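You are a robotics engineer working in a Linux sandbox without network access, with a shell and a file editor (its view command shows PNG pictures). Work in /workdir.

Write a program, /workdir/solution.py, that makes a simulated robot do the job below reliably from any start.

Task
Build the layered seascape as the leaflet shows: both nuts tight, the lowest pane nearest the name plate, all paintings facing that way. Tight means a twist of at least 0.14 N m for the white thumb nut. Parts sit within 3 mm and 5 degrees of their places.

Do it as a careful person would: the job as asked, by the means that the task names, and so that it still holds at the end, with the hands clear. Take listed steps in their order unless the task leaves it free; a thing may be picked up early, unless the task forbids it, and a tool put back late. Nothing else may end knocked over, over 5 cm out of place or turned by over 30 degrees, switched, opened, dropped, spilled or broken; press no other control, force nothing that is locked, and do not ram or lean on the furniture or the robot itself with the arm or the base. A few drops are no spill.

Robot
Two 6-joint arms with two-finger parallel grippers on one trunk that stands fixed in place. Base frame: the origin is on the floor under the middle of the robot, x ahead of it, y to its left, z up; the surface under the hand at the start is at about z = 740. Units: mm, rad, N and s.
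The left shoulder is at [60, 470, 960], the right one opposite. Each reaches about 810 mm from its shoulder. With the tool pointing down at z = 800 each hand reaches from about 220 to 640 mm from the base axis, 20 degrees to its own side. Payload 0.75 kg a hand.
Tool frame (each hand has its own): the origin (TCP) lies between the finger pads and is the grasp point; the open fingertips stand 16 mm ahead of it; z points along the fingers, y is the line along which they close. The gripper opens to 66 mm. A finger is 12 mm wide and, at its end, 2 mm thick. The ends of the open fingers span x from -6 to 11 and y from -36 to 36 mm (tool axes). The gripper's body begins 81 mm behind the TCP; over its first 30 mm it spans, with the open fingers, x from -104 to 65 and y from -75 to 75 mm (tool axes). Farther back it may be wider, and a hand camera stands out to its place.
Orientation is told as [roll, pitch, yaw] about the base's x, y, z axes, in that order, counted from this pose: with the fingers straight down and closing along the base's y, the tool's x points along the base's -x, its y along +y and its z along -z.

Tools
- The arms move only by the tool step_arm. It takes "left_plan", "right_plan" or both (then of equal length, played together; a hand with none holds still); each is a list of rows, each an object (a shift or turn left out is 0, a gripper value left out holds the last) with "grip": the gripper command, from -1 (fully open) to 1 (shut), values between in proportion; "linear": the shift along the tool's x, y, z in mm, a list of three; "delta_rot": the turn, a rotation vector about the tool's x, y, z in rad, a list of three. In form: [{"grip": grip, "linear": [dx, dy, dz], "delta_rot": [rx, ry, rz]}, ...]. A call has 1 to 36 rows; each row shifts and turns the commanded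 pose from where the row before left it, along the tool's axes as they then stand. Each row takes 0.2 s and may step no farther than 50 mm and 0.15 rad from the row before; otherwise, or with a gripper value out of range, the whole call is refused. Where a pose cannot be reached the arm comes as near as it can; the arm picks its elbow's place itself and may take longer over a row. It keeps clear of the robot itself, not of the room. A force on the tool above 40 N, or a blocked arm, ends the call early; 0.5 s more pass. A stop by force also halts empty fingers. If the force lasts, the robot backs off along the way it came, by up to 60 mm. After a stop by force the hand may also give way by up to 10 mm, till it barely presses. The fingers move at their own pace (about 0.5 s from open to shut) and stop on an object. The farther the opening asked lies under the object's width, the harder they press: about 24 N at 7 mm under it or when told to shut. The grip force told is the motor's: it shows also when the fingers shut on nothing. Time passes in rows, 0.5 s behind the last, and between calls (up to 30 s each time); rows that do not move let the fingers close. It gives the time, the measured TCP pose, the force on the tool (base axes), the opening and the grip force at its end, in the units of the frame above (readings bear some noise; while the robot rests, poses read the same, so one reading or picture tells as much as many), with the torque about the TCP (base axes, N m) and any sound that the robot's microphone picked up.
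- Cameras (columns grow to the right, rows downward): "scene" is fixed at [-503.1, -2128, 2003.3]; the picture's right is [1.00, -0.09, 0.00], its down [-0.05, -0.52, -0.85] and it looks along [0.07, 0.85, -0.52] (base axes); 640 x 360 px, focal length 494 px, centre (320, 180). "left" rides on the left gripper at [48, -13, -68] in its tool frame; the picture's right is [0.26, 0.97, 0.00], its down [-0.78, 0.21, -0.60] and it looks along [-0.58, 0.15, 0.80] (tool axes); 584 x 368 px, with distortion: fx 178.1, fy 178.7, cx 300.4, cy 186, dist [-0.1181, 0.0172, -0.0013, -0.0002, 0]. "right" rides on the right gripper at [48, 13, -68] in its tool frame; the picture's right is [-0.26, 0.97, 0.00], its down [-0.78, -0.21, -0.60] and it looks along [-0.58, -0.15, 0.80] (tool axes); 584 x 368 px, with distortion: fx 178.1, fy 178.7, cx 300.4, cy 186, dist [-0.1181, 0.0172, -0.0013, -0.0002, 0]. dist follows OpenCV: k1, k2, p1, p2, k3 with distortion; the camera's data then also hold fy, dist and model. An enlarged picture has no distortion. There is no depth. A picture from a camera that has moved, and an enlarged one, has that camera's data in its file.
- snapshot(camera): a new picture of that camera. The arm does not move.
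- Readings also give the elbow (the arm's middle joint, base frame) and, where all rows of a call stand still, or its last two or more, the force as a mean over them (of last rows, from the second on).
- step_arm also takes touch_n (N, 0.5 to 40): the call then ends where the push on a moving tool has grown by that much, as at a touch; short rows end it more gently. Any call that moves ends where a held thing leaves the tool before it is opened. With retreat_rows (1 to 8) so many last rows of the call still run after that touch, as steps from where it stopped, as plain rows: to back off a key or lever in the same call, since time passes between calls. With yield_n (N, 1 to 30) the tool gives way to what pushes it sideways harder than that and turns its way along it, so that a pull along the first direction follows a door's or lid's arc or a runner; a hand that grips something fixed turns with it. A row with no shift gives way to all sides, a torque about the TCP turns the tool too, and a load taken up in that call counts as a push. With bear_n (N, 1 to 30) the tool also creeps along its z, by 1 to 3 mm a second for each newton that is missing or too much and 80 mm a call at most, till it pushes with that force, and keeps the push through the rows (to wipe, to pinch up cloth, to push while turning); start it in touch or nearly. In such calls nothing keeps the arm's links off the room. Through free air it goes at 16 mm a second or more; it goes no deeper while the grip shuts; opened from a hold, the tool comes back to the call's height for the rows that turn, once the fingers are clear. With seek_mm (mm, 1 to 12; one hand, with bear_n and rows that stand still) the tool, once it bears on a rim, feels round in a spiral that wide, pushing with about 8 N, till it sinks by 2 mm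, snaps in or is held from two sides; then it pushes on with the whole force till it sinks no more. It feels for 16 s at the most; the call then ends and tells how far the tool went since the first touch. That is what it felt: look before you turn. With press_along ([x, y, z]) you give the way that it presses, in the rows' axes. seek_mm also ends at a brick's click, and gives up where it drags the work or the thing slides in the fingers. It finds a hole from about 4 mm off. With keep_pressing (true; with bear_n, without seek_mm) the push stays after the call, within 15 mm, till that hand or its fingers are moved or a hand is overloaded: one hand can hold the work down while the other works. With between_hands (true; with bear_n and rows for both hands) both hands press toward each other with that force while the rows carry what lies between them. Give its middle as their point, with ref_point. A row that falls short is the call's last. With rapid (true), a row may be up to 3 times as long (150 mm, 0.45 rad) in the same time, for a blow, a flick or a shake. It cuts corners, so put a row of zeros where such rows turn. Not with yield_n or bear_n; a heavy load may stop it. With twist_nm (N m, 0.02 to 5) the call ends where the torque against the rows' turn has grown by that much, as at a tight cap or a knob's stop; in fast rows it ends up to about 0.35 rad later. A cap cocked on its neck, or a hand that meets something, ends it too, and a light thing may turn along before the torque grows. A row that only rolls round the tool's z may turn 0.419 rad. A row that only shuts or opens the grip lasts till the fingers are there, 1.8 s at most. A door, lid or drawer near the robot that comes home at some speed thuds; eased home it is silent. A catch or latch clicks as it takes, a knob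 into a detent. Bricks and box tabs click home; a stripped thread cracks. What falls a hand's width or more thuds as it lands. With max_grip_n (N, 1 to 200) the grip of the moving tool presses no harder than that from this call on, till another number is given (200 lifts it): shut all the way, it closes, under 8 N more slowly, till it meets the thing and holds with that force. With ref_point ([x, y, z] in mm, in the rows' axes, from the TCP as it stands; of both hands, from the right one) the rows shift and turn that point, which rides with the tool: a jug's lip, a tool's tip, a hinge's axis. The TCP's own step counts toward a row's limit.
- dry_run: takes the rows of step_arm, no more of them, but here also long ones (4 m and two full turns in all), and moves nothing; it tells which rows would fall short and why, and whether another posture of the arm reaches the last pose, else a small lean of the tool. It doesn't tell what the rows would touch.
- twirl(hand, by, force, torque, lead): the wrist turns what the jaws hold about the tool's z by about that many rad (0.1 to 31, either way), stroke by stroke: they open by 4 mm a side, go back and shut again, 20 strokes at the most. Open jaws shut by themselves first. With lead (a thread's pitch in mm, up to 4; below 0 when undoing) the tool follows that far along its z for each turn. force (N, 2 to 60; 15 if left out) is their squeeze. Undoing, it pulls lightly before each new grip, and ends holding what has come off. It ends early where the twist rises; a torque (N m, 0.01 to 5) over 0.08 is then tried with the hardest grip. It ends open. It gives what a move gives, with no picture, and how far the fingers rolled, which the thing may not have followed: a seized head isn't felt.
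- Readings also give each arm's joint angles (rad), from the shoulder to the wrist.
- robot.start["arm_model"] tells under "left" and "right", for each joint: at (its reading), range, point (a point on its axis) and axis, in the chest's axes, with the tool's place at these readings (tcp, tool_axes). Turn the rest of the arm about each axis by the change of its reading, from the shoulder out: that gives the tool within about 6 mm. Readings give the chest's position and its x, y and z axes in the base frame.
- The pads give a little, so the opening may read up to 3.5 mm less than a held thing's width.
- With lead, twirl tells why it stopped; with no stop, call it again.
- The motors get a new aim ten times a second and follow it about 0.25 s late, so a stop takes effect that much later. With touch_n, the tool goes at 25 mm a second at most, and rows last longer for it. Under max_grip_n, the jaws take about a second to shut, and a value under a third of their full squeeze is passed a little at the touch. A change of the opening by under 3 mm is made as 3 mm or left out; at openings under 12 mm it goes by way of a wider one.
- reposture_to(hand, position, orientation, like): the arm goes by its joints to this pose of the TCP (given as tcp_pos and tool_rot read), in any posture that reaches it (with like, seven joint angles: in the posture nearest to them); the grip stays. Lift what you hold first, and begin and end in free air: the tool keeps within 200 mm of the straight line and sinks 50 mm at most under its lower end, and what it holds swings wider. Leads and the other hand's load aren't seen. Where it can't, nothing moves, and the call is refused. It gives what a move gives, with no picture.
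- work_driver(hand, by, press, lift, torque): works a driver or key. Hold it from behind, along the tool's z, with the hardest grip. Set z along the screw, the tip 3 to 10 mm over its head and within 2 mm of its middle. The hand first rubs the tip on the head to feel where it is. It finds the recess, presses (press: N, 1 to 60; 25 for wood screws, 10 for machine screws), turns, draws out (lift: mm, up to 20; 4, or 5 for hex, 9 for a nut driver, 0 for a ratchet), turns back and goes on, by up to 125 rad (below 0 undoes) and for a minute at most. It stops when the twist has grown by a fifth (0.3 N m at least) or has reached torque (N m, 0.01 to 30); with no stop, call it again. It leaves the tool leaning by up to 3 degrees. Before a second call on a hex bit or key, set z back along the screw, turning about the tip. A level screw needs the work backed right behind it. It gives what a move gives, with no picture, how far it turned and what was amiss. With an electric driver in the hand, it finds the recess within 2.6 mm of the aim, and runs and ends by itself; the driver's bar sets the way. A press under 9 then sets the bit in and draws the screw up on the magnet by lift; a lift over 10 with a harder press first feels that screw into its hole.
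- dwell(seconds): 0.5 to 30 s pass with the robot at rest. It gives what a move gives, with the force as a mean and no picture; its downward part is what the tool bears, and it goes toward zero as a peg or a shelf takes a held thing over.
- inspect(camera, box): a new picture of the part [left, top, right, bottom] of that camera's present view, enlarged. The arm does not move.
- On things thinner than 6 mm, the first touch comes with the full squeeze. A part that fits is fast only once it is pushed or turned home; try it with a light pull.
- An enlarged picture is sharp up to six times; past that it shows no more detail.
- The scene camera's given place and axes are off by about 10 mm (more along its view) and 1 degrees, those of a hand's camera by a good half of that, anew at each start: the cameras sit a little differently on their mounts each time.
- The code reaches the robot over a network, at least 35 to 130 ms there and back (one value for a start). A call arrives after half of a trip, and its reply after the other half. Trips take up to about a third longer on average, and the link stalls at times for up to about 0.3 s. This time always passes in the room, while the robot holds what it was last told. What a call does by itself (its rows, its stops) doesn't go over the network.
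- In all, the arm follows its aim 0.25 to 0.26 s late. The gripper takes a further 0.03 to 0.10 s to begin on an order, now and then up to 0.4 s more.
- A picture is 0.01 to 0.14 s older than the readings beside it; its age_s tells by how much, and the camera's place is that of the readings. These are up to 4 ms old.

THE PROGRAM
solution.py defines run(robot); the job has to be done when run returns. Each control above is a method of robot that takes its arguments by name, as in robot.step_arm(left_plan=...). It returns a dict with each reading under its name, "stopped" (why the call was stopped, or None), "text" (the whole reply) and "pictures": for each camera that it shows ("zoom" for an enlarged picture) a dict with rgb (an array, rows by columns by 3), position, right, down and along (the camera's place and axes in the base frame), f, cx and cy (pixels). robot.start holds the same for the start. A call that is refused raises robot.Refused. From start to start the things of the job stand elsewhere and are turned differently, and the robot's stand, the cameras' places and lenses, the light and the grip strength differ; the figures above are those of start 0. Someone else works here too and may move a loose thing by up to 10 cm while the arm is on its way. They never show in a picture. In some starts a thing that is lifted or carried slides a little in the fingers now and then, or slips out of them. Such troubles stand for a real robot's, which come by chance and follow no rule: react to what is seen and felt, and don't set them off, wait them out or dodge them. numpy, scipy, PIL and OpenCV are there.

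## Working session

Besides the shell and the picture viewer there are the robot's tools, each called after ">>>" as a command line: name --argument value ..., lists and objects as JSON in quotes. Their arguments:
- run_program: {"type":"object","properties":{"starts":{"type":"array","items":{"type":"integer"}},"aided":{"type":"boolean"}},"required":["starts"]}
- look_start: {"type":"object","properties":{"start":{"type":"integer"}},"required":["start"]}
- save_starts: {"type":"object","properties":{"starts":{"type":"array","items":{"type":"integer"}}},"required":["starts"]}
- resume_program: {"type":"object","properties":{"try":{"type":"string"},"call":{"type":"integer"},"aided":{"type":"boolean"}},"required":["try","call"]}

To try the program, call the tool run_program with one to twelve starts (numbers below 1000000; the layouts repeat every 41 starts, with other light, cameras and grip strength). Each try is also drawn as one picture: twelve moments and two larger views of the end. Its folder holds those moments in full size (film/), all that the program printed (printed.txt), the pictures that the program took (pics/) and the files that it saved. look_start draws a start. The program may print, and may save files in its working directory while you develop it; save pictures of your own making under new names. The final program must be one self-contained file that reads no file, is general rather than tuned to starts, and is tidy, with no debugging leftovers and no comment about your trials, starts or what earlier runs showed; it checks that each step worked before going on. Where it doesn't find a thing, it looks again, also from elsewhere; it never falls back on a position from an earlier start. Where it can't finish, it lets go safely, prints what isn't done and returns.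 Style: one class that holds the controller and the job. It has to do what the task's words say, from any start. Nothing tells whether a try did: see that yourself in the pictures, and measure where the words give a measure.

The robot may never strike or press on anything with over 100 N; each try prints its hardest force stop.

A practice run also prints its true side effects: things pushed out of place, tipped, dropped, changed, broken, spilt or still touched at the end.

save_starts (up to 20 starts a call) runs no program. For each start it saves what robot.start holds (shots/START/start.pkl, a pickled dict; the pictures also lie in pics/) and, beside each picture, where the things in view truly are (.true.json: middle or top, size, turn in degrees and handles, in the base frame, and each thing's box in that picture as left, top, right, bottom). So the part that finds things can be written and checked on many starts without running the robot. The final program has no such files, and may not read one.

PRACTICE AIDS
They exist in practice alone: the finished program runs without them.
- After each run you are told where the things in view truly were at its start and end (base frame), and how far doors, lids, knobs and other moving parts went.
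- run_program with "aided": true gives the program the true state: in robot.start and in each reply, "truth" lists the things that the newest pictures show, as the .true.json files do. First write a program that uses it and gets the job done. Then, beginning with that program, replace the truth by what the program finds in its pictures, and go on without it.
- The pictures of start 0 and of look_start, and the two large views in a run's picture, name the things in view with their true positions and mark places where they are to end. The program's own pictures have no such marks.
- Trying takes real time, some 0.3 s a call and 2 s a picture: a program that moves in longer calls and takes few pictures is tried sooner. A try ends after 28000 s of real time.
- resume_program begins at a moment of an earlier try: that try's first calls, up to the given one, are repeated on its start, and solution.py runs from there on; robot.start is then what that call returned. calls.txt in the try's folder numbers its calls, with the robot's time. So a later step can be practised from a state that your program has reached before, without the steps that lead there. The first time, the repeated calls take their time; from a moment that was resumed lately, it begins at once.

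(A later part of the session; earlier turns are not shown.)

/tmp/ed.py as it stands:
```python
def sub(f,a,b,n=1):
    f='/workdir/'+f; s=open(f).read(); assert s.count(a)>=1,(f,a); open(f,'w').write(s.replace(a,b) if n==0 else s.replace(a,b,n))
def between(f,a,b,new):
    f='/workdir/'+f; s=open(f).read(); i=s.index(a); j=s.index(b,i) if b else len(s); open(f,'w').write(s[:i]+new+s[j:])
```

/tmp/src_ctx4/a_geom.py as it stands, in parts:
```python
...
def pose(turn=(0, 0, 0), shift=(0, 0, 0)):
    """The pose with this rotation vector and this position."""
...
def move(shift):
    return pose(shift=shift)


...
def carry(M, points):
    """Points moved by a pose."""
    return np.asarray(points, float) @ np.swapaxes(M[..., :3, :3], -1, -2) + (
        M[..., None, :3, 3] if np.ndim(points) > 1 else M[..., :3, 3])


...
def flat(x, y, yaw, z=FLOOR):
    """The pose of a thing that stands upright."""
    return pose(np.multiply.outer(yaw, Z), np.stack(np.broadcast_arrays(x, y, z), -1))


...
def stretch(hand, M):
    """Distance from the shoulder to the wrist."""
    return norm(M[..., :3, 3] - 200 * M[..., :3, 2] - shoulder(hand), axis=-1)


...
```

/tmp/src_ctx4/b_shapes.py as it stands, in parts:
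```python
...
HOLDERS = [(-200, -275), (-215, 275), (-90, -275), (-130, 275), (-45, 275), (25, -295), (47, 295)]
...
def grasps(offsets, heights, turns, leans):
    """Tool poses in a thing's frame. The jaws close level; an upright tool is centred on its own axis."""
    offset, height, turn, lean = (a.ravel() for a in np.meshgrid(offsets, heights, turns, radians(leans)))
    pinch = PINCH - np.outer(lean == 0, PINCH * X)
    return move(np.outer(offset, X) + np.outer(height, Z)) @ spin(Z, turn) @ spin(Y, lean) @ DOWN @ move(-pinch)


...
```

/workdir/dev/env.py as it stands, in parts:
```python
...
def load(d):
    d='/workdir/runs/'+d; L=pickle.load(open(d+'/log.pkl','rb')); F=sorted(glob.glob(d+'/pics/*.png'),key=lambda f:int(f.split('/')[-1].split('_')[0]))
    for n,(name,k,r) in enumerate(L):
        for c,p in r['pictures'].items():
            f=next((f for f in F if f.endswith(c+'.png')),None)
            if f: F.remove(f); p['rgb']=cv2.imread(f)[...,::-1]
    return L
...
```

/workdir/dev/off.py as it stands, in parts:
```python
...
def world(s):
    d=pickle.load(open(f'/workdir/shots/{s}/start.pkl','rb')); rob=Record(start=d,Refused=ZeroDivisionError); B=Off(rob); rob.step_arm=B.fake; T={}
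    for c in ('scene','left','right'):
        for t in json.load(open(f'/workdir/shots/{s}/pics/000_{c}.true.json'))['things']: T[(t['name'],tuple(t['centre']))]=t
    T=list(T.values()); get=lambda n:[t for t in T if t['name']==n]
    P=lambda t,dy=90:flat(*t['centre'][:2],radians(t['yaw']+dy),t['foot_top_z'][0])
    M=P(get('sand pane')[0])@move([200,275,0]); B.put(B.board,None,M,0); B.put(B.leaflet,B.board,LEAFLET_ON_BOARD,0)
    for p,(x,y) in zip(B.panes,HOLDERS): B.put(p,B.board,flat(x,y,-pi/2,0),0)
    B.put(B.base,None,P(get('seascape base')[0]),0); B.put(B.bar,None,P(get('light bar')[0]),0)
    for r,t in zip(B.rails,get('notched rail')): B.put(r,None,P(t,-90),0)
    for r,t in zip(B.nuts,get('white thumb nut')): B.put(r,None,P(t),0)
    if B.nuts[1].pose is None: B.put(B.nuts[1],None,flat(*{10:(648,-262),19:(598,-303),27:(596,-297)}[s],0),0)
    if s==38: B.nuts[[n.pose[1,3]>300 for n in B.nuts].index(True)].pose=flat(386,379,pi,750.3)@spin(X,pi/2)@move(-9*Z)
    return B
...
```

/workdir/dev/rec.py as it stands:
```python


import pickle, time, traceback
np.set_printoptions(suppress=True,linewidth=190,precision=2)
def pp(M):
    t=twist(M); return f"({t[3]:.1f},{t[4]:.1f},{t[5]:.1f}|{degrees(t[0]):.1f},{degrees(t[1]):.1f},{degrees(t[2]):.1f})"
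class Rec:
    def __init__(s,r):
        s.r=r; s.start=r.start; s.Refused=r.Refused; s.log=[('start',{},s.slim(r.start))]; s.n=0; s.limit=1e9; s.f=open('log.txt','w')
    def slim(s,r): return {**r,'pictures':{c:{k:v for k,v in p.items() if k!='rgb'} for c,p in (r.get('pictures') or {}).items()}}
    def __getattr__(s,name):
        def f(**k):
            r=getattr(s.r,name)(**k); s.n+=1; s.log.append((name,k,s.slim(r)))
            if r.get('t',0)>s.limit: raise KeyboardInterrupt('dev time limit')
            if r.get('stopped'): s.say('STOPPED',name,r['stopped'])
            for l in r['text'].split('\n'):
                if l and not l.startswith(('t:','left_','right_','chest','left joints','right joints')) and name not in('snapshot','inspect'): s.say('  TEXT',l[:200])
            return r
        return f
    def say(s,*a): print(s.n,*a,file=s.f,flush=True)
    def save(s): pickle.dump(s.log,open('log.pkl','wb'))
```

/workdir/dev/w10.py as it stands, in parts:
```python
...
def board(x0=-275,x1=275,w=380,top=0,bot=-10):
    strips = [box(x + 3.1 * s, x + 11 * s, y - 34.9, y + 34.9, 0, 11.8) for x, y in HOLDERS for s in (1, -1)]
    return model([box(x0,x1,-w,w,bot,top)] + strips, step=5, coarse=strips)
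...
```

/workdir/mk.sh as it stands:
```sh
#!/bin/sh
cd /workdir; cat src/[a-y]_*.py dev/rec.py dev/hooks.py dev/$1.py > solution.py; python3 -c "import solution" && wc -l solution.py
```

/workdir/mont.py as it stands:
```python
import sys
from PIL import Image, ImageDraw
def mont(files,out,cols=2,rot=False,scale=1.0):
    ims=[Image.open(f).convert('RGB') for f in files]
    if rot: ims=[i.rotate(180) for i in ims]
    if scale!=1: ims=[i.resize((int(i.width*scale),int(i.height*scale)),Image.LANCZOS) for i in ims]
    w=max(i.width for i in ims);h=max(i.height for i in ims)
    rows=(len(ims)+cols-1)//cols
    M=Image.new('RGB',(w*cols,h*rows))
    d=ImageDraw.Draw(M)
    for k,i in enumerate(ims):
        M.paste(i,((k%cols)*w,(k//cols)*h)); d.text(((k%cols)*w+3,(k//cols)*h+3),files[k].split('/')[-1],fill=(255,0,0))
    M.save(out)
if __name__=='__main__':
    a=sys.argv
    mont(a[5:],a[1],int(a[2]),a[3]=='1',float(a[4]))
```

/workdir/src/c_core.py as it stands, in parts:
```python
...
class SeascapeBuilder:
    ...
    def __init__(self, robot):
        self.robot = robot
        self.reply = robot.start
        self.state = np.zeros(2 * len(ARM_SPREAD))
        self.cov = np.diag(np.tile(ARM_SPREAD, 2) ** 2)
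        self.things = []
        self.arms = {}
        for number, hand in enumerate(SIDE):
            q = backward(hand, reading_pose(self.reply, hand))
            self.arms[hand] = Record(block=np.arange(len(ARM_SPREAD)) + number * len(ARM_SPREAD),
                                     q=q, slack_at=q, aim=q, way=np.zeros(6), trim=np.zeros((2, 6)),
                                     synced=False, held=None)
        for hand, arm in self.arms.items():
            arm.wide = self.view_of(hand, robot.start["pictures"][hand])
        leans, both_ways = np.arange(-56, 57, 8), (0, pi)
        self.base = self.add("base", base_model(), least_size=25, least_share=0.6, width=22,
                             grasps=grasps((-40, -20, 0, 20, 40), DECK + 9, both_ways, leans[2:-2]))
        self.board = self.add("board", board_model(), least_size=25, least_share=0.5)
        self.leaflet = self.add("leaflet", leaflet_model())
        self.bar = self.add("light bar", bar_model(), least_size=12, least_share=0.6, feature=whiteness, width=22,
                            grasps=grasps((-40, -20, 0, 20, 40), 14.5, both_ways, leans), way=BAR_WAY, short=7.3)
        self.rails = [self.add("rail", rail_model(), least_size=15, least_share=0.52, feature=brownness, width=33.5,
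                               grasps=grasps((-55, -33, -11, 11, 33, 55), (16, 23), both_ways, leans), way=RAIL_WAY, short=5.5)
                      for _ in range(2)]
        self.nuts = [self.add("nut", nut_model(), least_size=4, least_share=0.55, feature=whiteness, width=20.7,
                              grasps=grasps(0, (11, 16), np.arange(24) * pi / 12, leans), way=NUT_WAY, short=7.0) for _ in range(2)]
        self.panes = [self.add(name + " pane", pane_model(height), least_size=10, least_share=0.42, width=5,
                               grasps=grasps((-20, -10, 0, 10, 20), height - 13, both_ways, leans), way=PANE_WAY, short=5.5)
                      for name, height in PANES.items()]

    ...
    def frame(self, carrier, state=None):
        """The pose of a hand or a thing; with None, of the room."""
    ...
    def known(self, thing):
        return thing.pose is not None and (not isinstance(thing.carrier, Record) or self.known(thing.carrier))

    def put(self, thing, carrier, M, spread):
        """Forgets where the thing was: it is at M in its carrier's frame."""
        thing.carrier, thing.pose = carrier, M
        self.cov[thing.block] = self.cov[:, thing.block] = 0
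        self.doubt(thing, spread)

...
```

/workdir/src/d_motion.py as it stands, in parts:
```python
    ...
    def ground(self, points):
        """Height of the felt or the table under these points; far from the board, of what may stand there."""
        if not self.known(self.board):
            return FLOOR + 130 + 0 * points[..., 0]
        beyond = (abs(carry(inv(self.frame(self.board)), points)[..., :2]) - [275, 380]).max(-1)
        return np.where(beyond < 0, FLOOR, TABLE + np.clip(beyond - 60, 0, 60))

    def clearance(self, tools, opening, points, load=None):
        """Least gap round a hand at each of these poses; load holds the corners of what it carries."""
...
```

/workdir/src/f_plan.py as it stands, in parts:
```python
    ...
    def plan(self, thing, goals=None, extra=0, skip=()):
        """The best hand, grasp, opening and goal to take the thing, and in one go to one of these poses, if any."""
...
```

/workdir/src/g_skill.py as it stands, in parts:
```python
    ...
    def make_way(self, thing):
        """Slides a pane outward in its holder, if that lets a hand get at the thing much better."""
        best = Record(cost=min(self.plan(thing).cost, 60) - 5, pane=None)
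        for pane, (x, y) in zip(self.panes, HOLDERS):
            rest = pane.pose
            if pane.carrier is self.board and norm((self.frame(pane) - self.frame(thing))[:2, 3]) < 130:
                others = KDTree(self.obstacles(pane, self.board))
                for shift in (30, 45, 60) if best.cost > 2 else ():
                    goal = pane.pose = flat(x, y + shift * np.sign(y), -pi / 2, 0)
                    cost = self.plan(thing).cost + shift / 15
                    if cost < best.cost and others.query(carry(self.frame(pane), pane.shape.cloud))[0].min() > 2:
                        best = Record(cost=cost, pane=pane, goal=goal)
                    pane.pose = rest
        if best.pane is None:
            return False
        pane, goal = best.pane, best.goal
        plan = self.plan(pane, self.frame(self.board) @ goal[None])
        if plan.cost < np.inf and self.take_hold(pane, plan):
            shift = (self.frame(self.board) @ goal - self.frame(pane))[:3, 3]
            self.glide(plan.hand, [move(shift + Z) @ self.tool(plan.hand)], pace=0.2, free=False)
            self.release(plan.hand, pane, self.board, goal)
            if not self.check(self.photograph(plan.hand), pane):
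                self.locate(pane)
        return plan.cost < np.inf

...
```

View /workdir/shots/38/pics/000_scene.png

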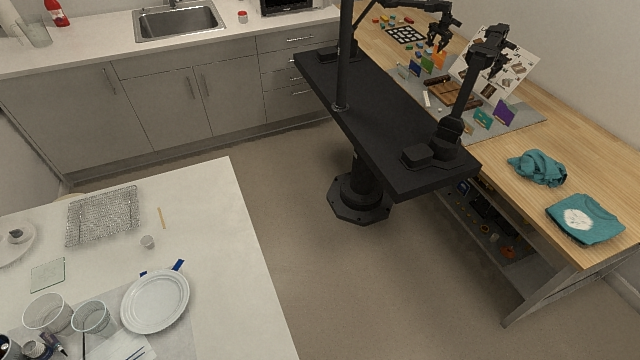

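```bash
cd /workdir; python3 - <<'E'
import json,glob,collections,numpy as np
for s in range(41):
    T={}
    for f in glob.glob(f'shots/{s}/pics/*.true.json'):
        for t in json.load(open(f))['things']: T[t['name']]=t
    if 'sand pane' not in T: continue
    p=T['sand pane']; c=np.array(p['centre'][:2])+[200,275]
    for n,t in T.items():
        if any(k in n for k in('shirt','glass','frame')): print(s,n,np.array(t['centre'][:2])-c,t['size'],t['yaw'],t['foot_top_z'])
E
ls runs/012_start38/pics | tr '\n' ' '; cat runs/012_start38/printed.txt | tail -5
```

```text
000_left.json 000_left.png 000_right.json 000_right.png 000_scene.json 000_scene.png 005_left.json 005_left.png 007_left.json 007_left.png 009_left.json 009_left.png 012_left.json 012_left.png 014_left.json 014_left.png 017_left.json 017_left.png 019_left.json 019_left.png 023_right.json 023_right.png 025_right.json 025_right.png 028_right.json 028_right.png 030_right.json 030_right.png 033_right.json 033_right.png 035_right.json 035_right.png 038_right.json 038_right.png Traceback (most recent call last):
  File "<stdin>", line 9, in <module>
KeyError: 'size'
```

```bash
cd /workdir; python3 - <<'E'
import json,glob,collections,numpy as np
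for s in range(41):
    T={}
    for f in glob.glob(f'shots/{s}/pics/*.true.json'):
        for t in json.load(open(f))['things']: T[t['name']]=t
    if 'sand pane' not in T: continue
    p=T['sand pane']; c=np.array(p['centre'][:2])+[200,275]
    for n,t in T.items():
        if any(k in n for k in('shirt','glass','frame')): print(s,n,np.array(t['centre'][:2])-c,t.get('size'),t.get('yaw'),t.get('foot_top_z'))
E
python3 mont.py /tmp/m.png 2 0 1.3 runs/012_start38/pics/005_left.png runs/012_start38/pics/019_left.png
```

```text
3 teal t-shirt [ -74. -601.] None None None
9 teal t-shirt [ -94. -604.] None None None
12 green glass block [ 17. 563.] [54.0, 33.0, 22.0] -15.0 [740.0, 762.0]
12 blue glass block [ 20. 448.] [62.0, 29.0, 22.0] 75.0 [740.0, 762.0]
12 panel frame [105. 740.] [226.0, 214.0, 15.0] -90.0 [740.0, 755.0]
18 teal t-shirt [ -71. -651.] None None None
19 teal t-shirt [ -82. -650.] None None None
22 teal t-shirt [ -89. -596.] None None None
24 teal t-shirt [ -82. -650.] None None None
27 teal t-shirt [ -80. -651.] None None None
31 teal t-shirt [-109. -643.] None None None
36 teal t-shirt [ -77. -562.] None None None
```

View /tmp/m.png

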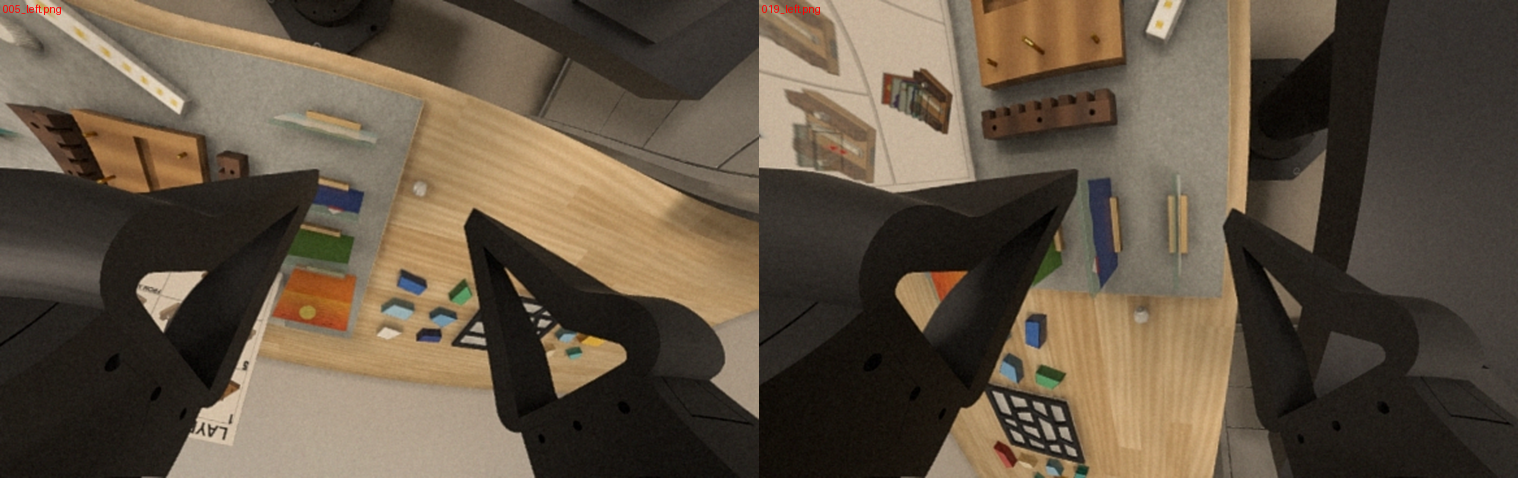

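```bash
cd /workdir; export OMP_NUM_THREADS=1; python3 - <<'E'
exec(open('/tmp/ed.py').read())
sub('src/d_motion.py',"TABLE + np.clip(beyond - 60, 0, 60))","TABLE + np.clip((beyond - 40) / 5, 0, 60))")
E
cat > /tmp/t7.py <<'E'
import sys; A=sys.argv[1:]; sys.argv=sys.argv[:1]; __name__='x'
exec(open('/workdir/dev/off.py').read())
for s in (2,39,19,27,10,5,38):
    B=world(s); B.bar.pose=None
    for r in B.rails: r.pose=None
    for nut in B.nuts:
        p=B.plan(nut)
        if p.cost<4: continue
        print(s,nut.pose[:3,3],'board',carry(inv(B.board.pose),nut.pose[:3,3]),p.cost)
        for pane,(x,y) in zip(B.panes,HOLDERS):
            rest=pane.pose
            if norm((B.frame(pane)-nut.pose)[:2,3])<130:
                for sh in (0,-60,-45,45,60):
                    pane.pose=flat(x,y+sh*np.sign(y),-pi/2,0); p=B.plan(nut); o=f'    {pane.name} {sh}:{p.cost:.1f}'
                    if p.cost<99:
                        T=nut.pose@p.grasp; tools=move(np.outer([0,15,35],Z))@T
                        o+=f" z{T[:3,2]} y{T[:3,1]} h{T[2,3]:.0f} op{p.opening} str{stretch(p.hand,T):.0f}"
                        for t in B.things:
                            if B.known(t) and t is not nut:
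                                g=B.clearance(tools,p.opening,carry(B.frame(t),t.shape.cloud))
                                if g.min()<7: o+=f' {t.name[:4]}{g.round(1)}'
                        print(o)
                pane.pose=rest
E
python3 /tmp/t7.py
```

```text
2 [469. 320. 750.] board [-79. 278.   0.] 12.033711649576825
    boat pane 0:12.0 z[ 0.  0. -1.] y[-0.07  1.    0.  ] h775 op28.7 str436 boat[ 3.  15.4 20.6] ligh[1.6 1.6 2.5]
    boat pane -60:12.0 z[ 0.  0. -1.] y[-0.07  1.    0.  ] h775 op28.7 str436 boat[ 3.  18.  25.1] ligh[1.6 1.6 2.5]
    boat pane -45:12.0 z[ 0.  0. -1.] y[-0.07  1.    0.  ] h775 op28.7 str436 boat[ 3.  18.  23.6] ligh[1.6 1.6 2.5]
    boat pane 45:12.0 z[ 0.  0. -1.] y[-0.07  1.    0.  ] h775 op28.7 str436 boat[ 3.  15.5 20.6] ligh[1.6 1.6 2.5]
    boat pane 60:12.0 z[ 0.  0. -1.] y[-0.07  1.    0.  ] h775 op28.7 str436 boat[ 3.  15.6 20.7] ligh[1.6 1.6 2.5]
    lighthouse pane 0:12.0 z[ 0.  0. -1.] y[-0.07  1.    0.  ] h775 op28.7 str436 boat[ 3.  15.4 20.6] ligh[1.6 1.6 2.5]
    lighthouse pane -60:7.1 z[ 0.  0. -1.] y[0.19 0.98 0.  ] h775 op36.7 str436 boat[ 3.   9.9 16. ] suns[ 6.7  8.  28. ]
    lighthouse pane -45:7.1 z[ 0.  0. -1.] y[0.19 0.98 0.  ] h775 op36.7 str436 boat[ 3.   9.9 16. ] ligh[5.7 5.7 5.7] suns[ 6.7  8.  28. ]
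    lighthouse pane 45:7.1 z[ 0.  0. -1.] y[-0.07  1.    0.  ] h775 op36.7 str436 boat[ 3.  15.4 20.6] ligh[3.6 3.6 3.7]
    lighthouse pane 60:7.1 z[ 0.  0. -1.] y[-0.07  1.    0.  ] h775 op36.7 str436 boat[ 3.  15.4 20.6] ligh[6.2 6.2 6.3]
    sunset pane 0:12.0 z[ 0.  0. -1.] y[-0.07  1.    0.  ] h775 op28.7 str436 boat[ 3.  15.4 20.6] ligh[1.6 1.6 2.5]
    sunset pane -60:12.0 z[ 0.  0. -1.] y[-0.07  1.    0.  ] h775 op28.7 str436 boat[ 3.  15.4 20.6] ligh[1.6 1.6 2.5]
    sunset pane -45:12.0 z[ 0.  0. -1.] y[-0.07  1.    0.  ] h775 op28.7 str436 boat[ 3.  15.4 20.6] ligh[1.6 1.6 2.5]
    sunset pane 45:12.0 z[ 0.  0. -1.] y[-0.07  1.    0.  ] h775 op28.7 str436 boat[ 3.  15.4 20.6] ligh[1.6 1.6 2.5]
    sunset pane 60:12.0 z[ 0.  0. -1.] y[-0.07  1.    0.  ] h775 op28.7 str436 boat[ 3.  15.4 20.6] ligh[1.6 1.6 2.5]
39 [525. 308. 750.] board [-81. 284.   0.] 15.619841410319012
    boat pane 0:15.6 z[ 0.  0. -1.] y[-0.12  0.99  0.  ] h775 op36.7 str493 boat[ 3.  10.9 16.9] ligh[0.6 0.6 1.8]
    boat pane -60:12.4 z[ 0.26  0.1  -0.96] y[ 0.37 -0.93  0.  ] h774 op36.7 str449 boat[ 4.3  9.8 13.3] ligh[1.5 4.6 6.4]
    boat pane -45:15.6 z[ 0.  0. -1.] y[-0.12  0.99  0.  ] h775 op36.7 str493 boat[ 3.  16.4 23.3] ligh[0.6 0.6 1.8]
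    boat pane 45:15.6 z[ 0.  0. -1.] y[-0.12  0.99  0.  ] h775 op36.7 str493 boat[ 3.  11.  16.9] ligh[0.6 0.6 1.8]
    boat pane 60:15.6 z[ 0.  0. -1.] y[-0.12  0.99  0.  ] h775 op36.7 str493 boat[ 3.  10.6 16.6] ligh[0.6 0.6 1.8]
    lighthouse pane 0:15.6 z[ 0.  0. -1.] y[-0.12  0.99  0.  ] h775 op36.7 str493 boat[ 3.  10.9 16.9] ligh[0.6 0.6 1.8]
    lighthouse pane -60:7.1 z[ 0.  0. -1.] y[0.14 0.99 0.  ] h775 op36.7 str493 boat[ 3.   9.8 15.9]
    lighthouse pane -45:7.1 z[ 0.  0. -1.] y[0.14 0.99 0.  ] h775 op36.7 str493 boat[ 3.   9.8 15.9]
    lighthouse pane 45:7.1 z[ 0.  0. -1.] y[-0.12  0.99  0.  ] h775 op36.7 str493 boat[ 3.  10.9 16.9] ligh[3.3 3.3 3.9]
    lighthouse pane 60:7.1 z[ 0.  0. -1.] y[-0.12  0.99  0.  ] h775 op36.7 str493 boat[ 3.  10.9 16.9]
    sunset pane 0:15.6 z[ 0.  0. -1.] y[-0.12  0.99  0.  ] h775 op36.7 str493 boat[ 3.  10.9 16.9] ligh[0.6 0.6 1.8]
    sunset pane -60:15.6 z[ 0.  0. -1.] y[-0.12  0.99  0.  ] h775 op36.7 str493 boat[ 3.  10.9 16.9] ligh[0.6 0.6 1.8]
    sunset pane -45:15.6 z[ 0.  0. -1.] y[-0.12  0.99  0.  ] h775 op36.7 str493 boat[ 3.  10.9 16.9] ligh[0.6 0.6 1.8]
    sunset pane 45:15.6 z[ 0.  0. -1.] y[-0.12  0.99  0.  ] h775 op36.7 str493 boat[ 3.  10.9 16.9] ligh[0.6 0.6 1.8]
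    sunset pane 60:15.6 z[ 0.  0. -1.] y[-0.12  0.99  0.  ] h775 op36.7 str493 boat[ 3.  10.9 16.9] ligh[0.6 0.6 1.8]
19 [ 598. -303.  750.] board [  43. -283.    0.] inf
    hill pane -60:21.7 z[-0.13  0.04 -0.99] y[-0.26 -0.97  0.  ] h770 op28.7 str586 boar[ 1.1  7.5 26.7] hill[-0.6 -0.3 -0.5]
    hill pane 45:22.8 z[-0.12 -0.07 -0.99] y[ 0.5  -0.87  0.  ] h770 op36.7 str589 boar[-0.6  6.2 26. ] hill[-0.2  3.5  6.1]
    hill pane 60:18.5 z[-0.04 -0.13 -0.99] y[ 0.97 -0.26  0.  ] h775 op36.7 str578 boar[ 0.3 10.5 28.9] hill[2.7 5.  4.9]
27 [ 596. -297.  750.] board [  42.91 -282.24    0.  ] inf
    hill pane -60:22.5 z[-0.13  0.04 -0.99] y[-0.26 -0.97  0.  ] h770 op28.7 str585 boar[ 0.3  7.4 26.5] hill[-0.8 -0.2 -0.4]
    hill pane 45:22.9 z[-0.12 -0.07 -0.99] y[ 0.5  -0.87  0.  ] h770 op28.7 str589 boar[-0.6  6.9 26.1] hill[0.2 3.5 4.2]
    hill pane 60:18.9 z[-0.12 -0.07 -0.99] y[ 0.5  -0.87  0.  ] h775 op36.7 str589 boar[ 1.  11.3 31.1] hill[5.3 5.5 5.2]
10 [ 648. -262.  750.] board [  52.1 -278.6    0. ] inf
    hill pane 60:21.0 z[ 0.53 -0.53 -0.67] y[-0.71 -0.71  0.  ] h770 op28.7 str577 base[ 0.3 15.3 35.3] boar[ 0.3 12.5 29.2] leaf[ 0.3 15.3 35.3] nut[ 0.3 15.3 35.3] sand[ 0.3 15.3 35.3] surf[ 0.3 15.3 35.3] wave[ 0.3 15.3 23.6] boat[ 0.3 15.3 35.3] ligh[ 0.3 15.3 35.3] hill[0.3 0.6 1.1] suns[ 0.3 15.3 35.3]
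5 [ 706. -221.  750.] board [  96.71 -237.17    0.  ] inf
    hill pane 60:28.3 z[ 0.53  0.06 -0.85] y[-0.12  0.99  0.  ] h775 op28.7 str588 leaf[0.8 6.3 8.7] hill[-1.4 -1.4  6.2]
```

```bash
cd /workdir; export OMP_NUM_THREADS=1; python3 - <<'E'
exec(open('/tmp/ed.py').read())
sub('src/c_core.py',"grasps(0, (11, 16), np.arange(24)","grasps(0, (11, 15, 19.5), np.arange(24)")
sub('dev/off.py',"for r,t in zip(B.nuts,get('white thumb nut')): B.put(r,None,P(t),0)","for r,t in zip(B.nuts,get('white thumb nut')): B.put(r,None,P({**t,'yaw':0}),0)")
E
sed -i 's/(0,-60,-45,45,60)/(0,-70,45,60,70)/; s/if g.min()<7:/if g.min()<7 and (t.name[:4] in ("boar","leaf") or t is pane):/' /tmp/t7.py; time python3 /tmp/t7.py | grep -v "boat pane\|sunset pane"; grep -h "white thumb nut" runs/012_start5/log.txt runs/013_start19/log.txt | head
```

```text
2 [469. 320. 750.] board [-79. 278.   0.] 4.343333333333334
    lighthouse pane 0:4.3 z[ 0.  0. -1.] y[0. 1. 0.] h778 op36.7 str436 ligh[4.5 4.5 6.8]
    lighthouse pane -70:3.8 z[ 0.  0. -1.] y[0.26 0.97 0.  ] h778 op36.7 str436
    lighthouse pane 45:4.3 z[ 0.  0. -1.] y[0. 1. 0.] h778 op36.7 str436 ligh[4.5 4.5 6.8]
    lighthouse pane 60:3.8 z[ 0.  0. -1.] y[-0.26  0.97  0.  ] h778 op36.7 str436
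    lighthouse pane 70:3.8 z[ 0.  0. -1.] y[-0.26  0.97  0.  ] h778 op36.7 str436
19 [ 598. -303.  750.] board [  43. -283.    0.] inf
    hill pane -70:18.1 z[-0.12  0.07 -0.99] y[-0.5  -0.87  0.  ] h770 op28.7 str581 boar[ 0.6  7.  25.6] hill[0.2 3.5 4.5]
    hill pane 45:22.8 z[-0.12 -0.07 -0.99] y[ 0.5  -0.87  0.  ] h770 op36.7 str589 boar[-0.6  6.2 26. ] hill[-0.2  3.5  6.1]
    hill pane 60:14.2 z[-0.04 -0.13 -0.99] y[ 0.97 -0.26  0.  ] h779 op36.7 str578 boar[ 1.8 13.7 32.3] hill[3.  4.8 5.1]
    hill pane 70:12.2 z[ 0.  0. -1.] y[ 0.5  -0.87  0.  ] h778 op36.7 str564 boar[ 2.4 15.6 35.6] hill[2.4 3.1 3.1]
27 [ 596. -297.  750.] board [  42.91 -282.24    0.  ] inf
    hill pane -70:18.3 z[-0.13  0.04 -0.99] y[-0.26 -0.97  0.  ] h774 op36.7 str585 boar[ 0.7 11.  30.5] hill[0.9 1.2 0.8]
    hill pane 45:22.9 z[-0.12 -0.07 -0.99] y[ 0.5  -0.87  0.  ] h770 op28.7 str589 boar[-0.6  6.9 26.1] hill[0.2 3.5 4.2]
    hill pane 60:15.0 z[-0.04 -0.13 -0.99] y[ 0.97 -0.26  0.  ] h779 op36.7 str578 boar[ 1.6 13.8 32.5] hill[3.4 5.6 5.7]
    hill pane 70:11.9 z[ 0.  0. -1.] y[ 0.5  -0.87  0.  ] h778 op36.7 str564 boar[ 2.8 15.6 35.6] hill[2.5 3.1 3.1]
10 [ 648. -262.  750.] board [  52.1 -278.6    0. ] inf
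    hill pane 60:22.8 z[ 0.53 -0.53 -0.67] y[-0.71 -0.71  0.  ] h773 op28.7 str576 boar[ 3.5 15.7 30.9] leaf[ 3.8 18.8 38.8] hill[0.6 1.4 0.5]
    hill pane 70:14.9 z[ 0.45 -0.45 -0.77] y[-0.71 -0.71  0.  ] h774 op36.7 str579 boar[ 2.1 13.9 29.3] hill[4.6 4.6 4.7]
5 [ 706. -221.  750.] board [  96.71 -237.17    0.  ] inf
    hill pane 60:29.9 z[ 0.8  -0.21 -0.56] y[0.26 0.97 0.  ] h777 op28.7 str567 leaf[-1.8  1.8  7.8] hill[1.4 1.8 8. ]
    hill pane 70:10.5 z[ 0.51  0.14 -0.85] y[ 0.26 -0.97  0.  ] h771 op36.7 str580 leaf[3.2 2.9 4.2] hill[ 4.   3.5 10.2]
real	1m5.942s
user	1m5.337s
sys	0m0.488s
```

```bash
cd /workdir; export OMP_NUM_THREADS=1; python3 - <<'E'
exec(open('/tmp/ed.py').read())
sub('src/g_skill.py',"min(self.plan(thing).cost, 60) - 5,","min(self.plan(thing).cost, 60) - 3,")
sub('src/g_skill.py',"for shift in (30, 45, 60) if","for shift in (45, 70) if")
sub('src/g_skill.py',"+ shift / 15","+ shift / 30")
E
(python3 dev/off.py $(seq 0 2 39) > /tmp/o1.txt 2>&1 &) ; python3 dev/off.py $(seq 1 2 39) > /tmp/o2.txt 2>&1; sleep 20; cat /tmp/o1.txt /tmp/o2.txt | sort -n | sed -E 's/ (sand|surf|wave|boat):[lr]-?[0-2]\/[0-9]+//g'
```

```text
0  ligh:l2/24 rail:l0/16 rail:r4/16>(355,-30) rail:r1/32 nut:r0/8>(355,-150) nut:l1/8>(355,170) home(427,15) base:l1/40 nut:r0/0 nut:l0/0 ligh:l0/24 hill:r3/40 suns:l7/48 sim 683 cpu 10
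1  ligh:l3/40 rail:l1/16>(353,81) rail:l0/16 rail:r1/32 home(426,7) base:l2/40 nut:r0/0 nut:l0/0 ligh:l0/24 hill:r4/40 suns:l4/40 sim 636 cpu 5
2  ligh:l0/16 rail:l0/8 rail:r0/24 nut:l1/32>(298,-138) nut:l8/0>(298,182) home(400,27) base:l0/16 nut:r0/0 nut:l0/0 ligh:l0/16 hill:r1/32 suns:l0/24 sim 637 cpu 12
3  ligh:l0/16 rail:l0/8 rail:r0/16 nut:r0/8>(297,-149) home(384,16) base:l0/24 nut:r0/0 nut:l1/0 ligh:l0/8 hill:r0/24 suns:l0/24 sim 611 cpu 6
4  ligh:l5/48 !reach360[0.8 0.3 2.1 1.8 0.2 1.2] rail:l0/16 rail:r1/32 home(423,13) base:l1/40 nut:r0/0 nut:l0/0 ligh:l0/16 hill:r1/32 suns:l10/56 sim 595 cpu 4
5  ligh:l4/32 rail:l2/16 rail:r1/24 hill:r5/40 WAY nut:r13/32>(358,-170) home(427,11) base:l2/40 nut:r0/0 nut:l0/0 ligh:l0/24 hill:r3/32 suns:l5/40 sim 652 cpu 8
6  ligh:l1/32 rail:l0/8 rail:r1/24 home(416,24) base:l1/32 nut:r0/0 nut:l1/0 ligh:l0/16 hill:r3/40 suns:l1/24 sim 582 cpu 4
7  ligh:l2/32 rail:l0/16 rail:r1/32 home(434,11) base:l1/32 nut:r0/0 nut:l0/0 ligh:l0/24 hill:r3/40 suns:l3/40 sim 600 cpu 5
8  ligh:r1/24 rail:l8/40>(385,120) rail:l0/16 rail:r0/8 home(392,10) base:r0/24 nut:r1/0 nut:l4/0 ligh:l0/16 hill:r0/24 suns:l1/24 sim 627 cpu 6
9  ligh:l-0/8 rail:l0/8 rail:l2/32 nut:l0/8>(303,272) nut:l1/8>(382,275) home(381,90) base:l-0/8 nut:l0/0 nut:l0/0 ligh:l0/0 hill:r2/40 suns:l0/8 sim 616 cpu 7
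10  ligh:l3/24 rail:l0/16 rail:r1/24 hill:r1/32 WAY nut:r19/40>(348,-158) home(423,6) base:l1/40 nut:l0/0 nut:r0/0 ligh:l0/24 hill:r1/32 suns:l10/56 sim 636 cpu 11
11  ligh:r1/24 rail:l0/16 rail:r0/8 home(385,12) base:r0/24 nut:r0/0 nut:l2/0 ligh:l0/16 hill:r0/24 suns:l0/24 sim 585 cpu 4
12  ligh:l2/32 rail:l1/8>(355,90) rail:l0/16 rail:r2/32 home(427,15) base:l1/40 nut:r0/0 nut:l0/0 ligh:l0/24 hill:r3/40 suns:l7/48 sim 636 cpu 5
13  ligh:l2/32 rail:l0/16 rail:r0/24 nut:l2/32>(341,-129) nut:l3/8>(341,151) home(428,11) base:l2/40 nut:r0/0 nut:l0/0 ligh:l0/24 hill:r1/32 suns:l4/40 sim 648 cpu 9
14  ligh:l1/32 rail:l0/16 rail:r11/0>(343,-35) rail:r1/24 nut:l3/32>(343,-115) home(430,10) base:l1/32 nut:r0/0 nut:l0/0 ligh:l0/24 hill:r2/32 suns:l4/40 sim 647 cpu 10
15  ligh:l2/32 rail:l0/16 rail:r1/32 home(422,15) base:l1/32 nut:r0/0 nut:l0/0 ligh:l0/16 hill:r3/40 suns:l4/32 sim 593 cpu 4
16  ligh:r0/16 rail:l1/24 rail:r0/0 home(382,-0) base:r0/24 nut:r1/0 nut:l2/0 ligh:l0/16 hill:r0/24 suns:l0/24 sim 595 cpu 5
17  ligh:l-0/8 rail:l0/24 rail:l3/40 nut:r4/24>(284,-113) nut:l0/16>(262,207) home(391,40) base:l-0/8 nut:r0/0 nut:l0/0 ligh:l0/8 hill:r1/32 suns:l0/16 sim 626 cpu 8
18  ligh:r1/24 rail:l6/8>(298,-38) rail:r8/48 rail:r3/0 home(458,-81) base:r0/24 base:r0/0 home(386,-20) base:r-0/8 nut:r0/0 nut:l0/0 ligh:l0/16 hill:r0/16 suns:l1/32 sim 631 cpu 6
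19  ligh:r1/24 rail:l0/16 rail:r0/8 hill:r-0/8 WAY nut:r15/0>(305,-160) home(392,10) base:r0/24 nut:l0/0 nut:r0/0 ligh:l0/16 hill:r0/24 suns:l1/24 sim 646 cpu 19
20  ligh:l-0/8 rail:l0/8 rail:l0/16 nut:l0/8>(332,321) nut:l1/8>(492,321) home(364,106) base:l-0/8 nut:l0/0 nut:l0/0 ligh:l0/0 hill:r2/40 suns:l0/0 sim 613 cpu 7
21  ligh:r0/24 rail:l0/16 rail:r0/16 home(372,-5) base:r0/24 nut:r0/0 nut:l0/0 ligh:l0/16 hill:r0/16 suns:l0/24 sim 579 cpu 4
22  ligh:l0/24 rail:l0/8 rail:r0/16 home(390,12) base:l0/24 nut:r0/0 nut:l0/0 ligh:l0/16 hill:r0/24 suns:l0/24 sim 586 cpu 4
23  ligh:l0/16 rail:l0/0 rail:r1/32 nut:l2/8>(303,187) home(392,34) base:l0/16 nut:r0/0 nut:l0/0 ligh:l0/8 hill:r1/24 suns:l0/24 sim 613 cpu 7
24  ligh:l9/40 rail:l0/24 rail:r1/24>(435,-110) rail:r0/8 nut:r0/8>(355,-150) nut:l1/0>(435,370) home(455,75) base:l-0/8 base:l0/0 base:l0/0 home(427,15) base:l-0/16 nut:r0/0 nut:l0/0 ligh:l0/24 hill:r3/40 suns:l7/48 sim 701 cpu 12
25  ligh:l1/24 rail:l0/8 rail:r0/16 nut:l1/16>(303,159) home(390,19) base:l0/24 nut:r0/0 nut:l0/0 ligh:l0/16 hill:r1/24 suns:l0/24 sim 608 cpu 5
26  ligh:l2/32 rail:l0/24 rail:r1/24 home(424,20) base:l1/40 nut:r1/0 nut:l0/0 ligh:l0/16 hill:r2/40 suns:l6/40 sim 594 cpu 4
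27  ligh:r1/24 rail:l0/16 rail:r0/8 hill:r-0/8 WAY home(385,12) base:r0/24 nut:l1/0 nut:r17/0 ligh:l0/16 hill:r0/24 suns:l0/24 sim 623 cpu 28
28  ligh:l-0/8 rail:l0/8 rail:l1/32 nut:l0/8>(259,221) home(370,51) base:l-0/8 nut:r0/0 nut:l0/0 ligh:l0/0 hill:r1/32 suns:l0/8 sim 588 cpu 5
29  ligh:r1/24 rail:l0/16 rail:r0/8 nut:r1/8>(305,-160) home(392,10) base:r0/24 nut:r0/0 nut:l0/0 ligh:l0/16 hill:r0/24 suns:l1/24 sim 626 cpu 8
30  ligh:r-0/16 rail:l0/8 rail:r0/0 nut:l0/16>(255,0) nut:l3/24>(255,120) home(435,-20) nut:r0/0 nut:l0/0 ligh:l1/32 hill:r1/24 suns:l3/40 sim 610 cpu 10
31  ligh:l0/16 rail:l0/8 rail:r6/48 nut:l1/8>(500,172) home(370,25) base:l0/16 nut:r0/0 nut:l0/0 ligh:l0/8 hill:r0/24 suns:l0/16 sim 625 cpu 7
32  ligh:r1/32 rail:l3/32 rail:r0/16 nut:r1/24>(361,-176) home(429,10) base:r1/40 nut:r0/0 nut:l0/0 ligh:l0/24 hill:r4/32 suns:l6/48 sim 622 cpu 7
33  ligh:r1/24 rail:l0/16 rail:r0/0 home(405,5) base:r0/24 nut:r0/0 nut:l0/0 ligh:l0/16 hill:r1/24 suns:l1/32 sim 594 cpu 5
34  ligh:l1/24 rail:l0/8 rail:r3/8 nut:r2/24>(301,-158) home(388,7) base:l0/24 nut:r0/0 nut:l2/0 ligh:l0/16 hill:r0/24 suns:l1/24 sim 625 cpu 8
35  ligh:l6/24 rail:l0/16 rail:r1/8>(354,-46) rail:r1/24 nut:l1/8>(354,154) home(426,14) base:l2/40 nut:r0/0 nut:l0/0 ligh:l0/24 hill:r2/32 suns:l7/48 sim 643 cpu 7
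36  ligh:l2/24 rail:l0/16 rail:r3/16>(350,22) rail:r2/32 nut:l1/16>(350,182) home(422,12) base:l1/32 nut:r0/0 nut:l0/0 ligh:l0/16 hill:r2/32 suns:l5/40 sim 655 cpu 9
37  ligh:r1/32 rail:l2/8 rail:r4/32 nut:l1/0>(512,372) nut:l2/40>(432,372) home(452,77) base:l0/24 base:l0/0 home(424,17) base:l-0/16 nut:r0/0 nut:l0/0 ligh:l0/16 hill:r2/40 suns:l6/40 sim 669 cpu 10
38  ligh:r1/16 rail:l0/16 rail:r0/0 nut:l5/42>(299,149) home(386,14) base:r0/24 nut:r0/0 nut:l0/0 ligh:l0/16 hill:r0/24 suns:l0/24 sim 611 cpu 6
39  ligh:l3/32 rail:l1/16>(356,84) rail:l0/16 rail:r6/24>(356,-196) rail:r4/0>(356,-36) rail:r1/24 nut:r2/16>(356,-156) nut:l6/0>(356,164) home(428,9) base:l1/40 nut:r0/0 nut:l0/0 ligh:l0/24 hill:r3/40 suns:l7/48 sim 714 cpu 16
```

```bash
cd /workdir; echo '{"to":"sunset"}' > cfg.json; ./mk.sh j1; rm -rf /tmp/src_ctx5; cp -r src /tmp/src_ctx5
```

```text
1738 solution.py
```

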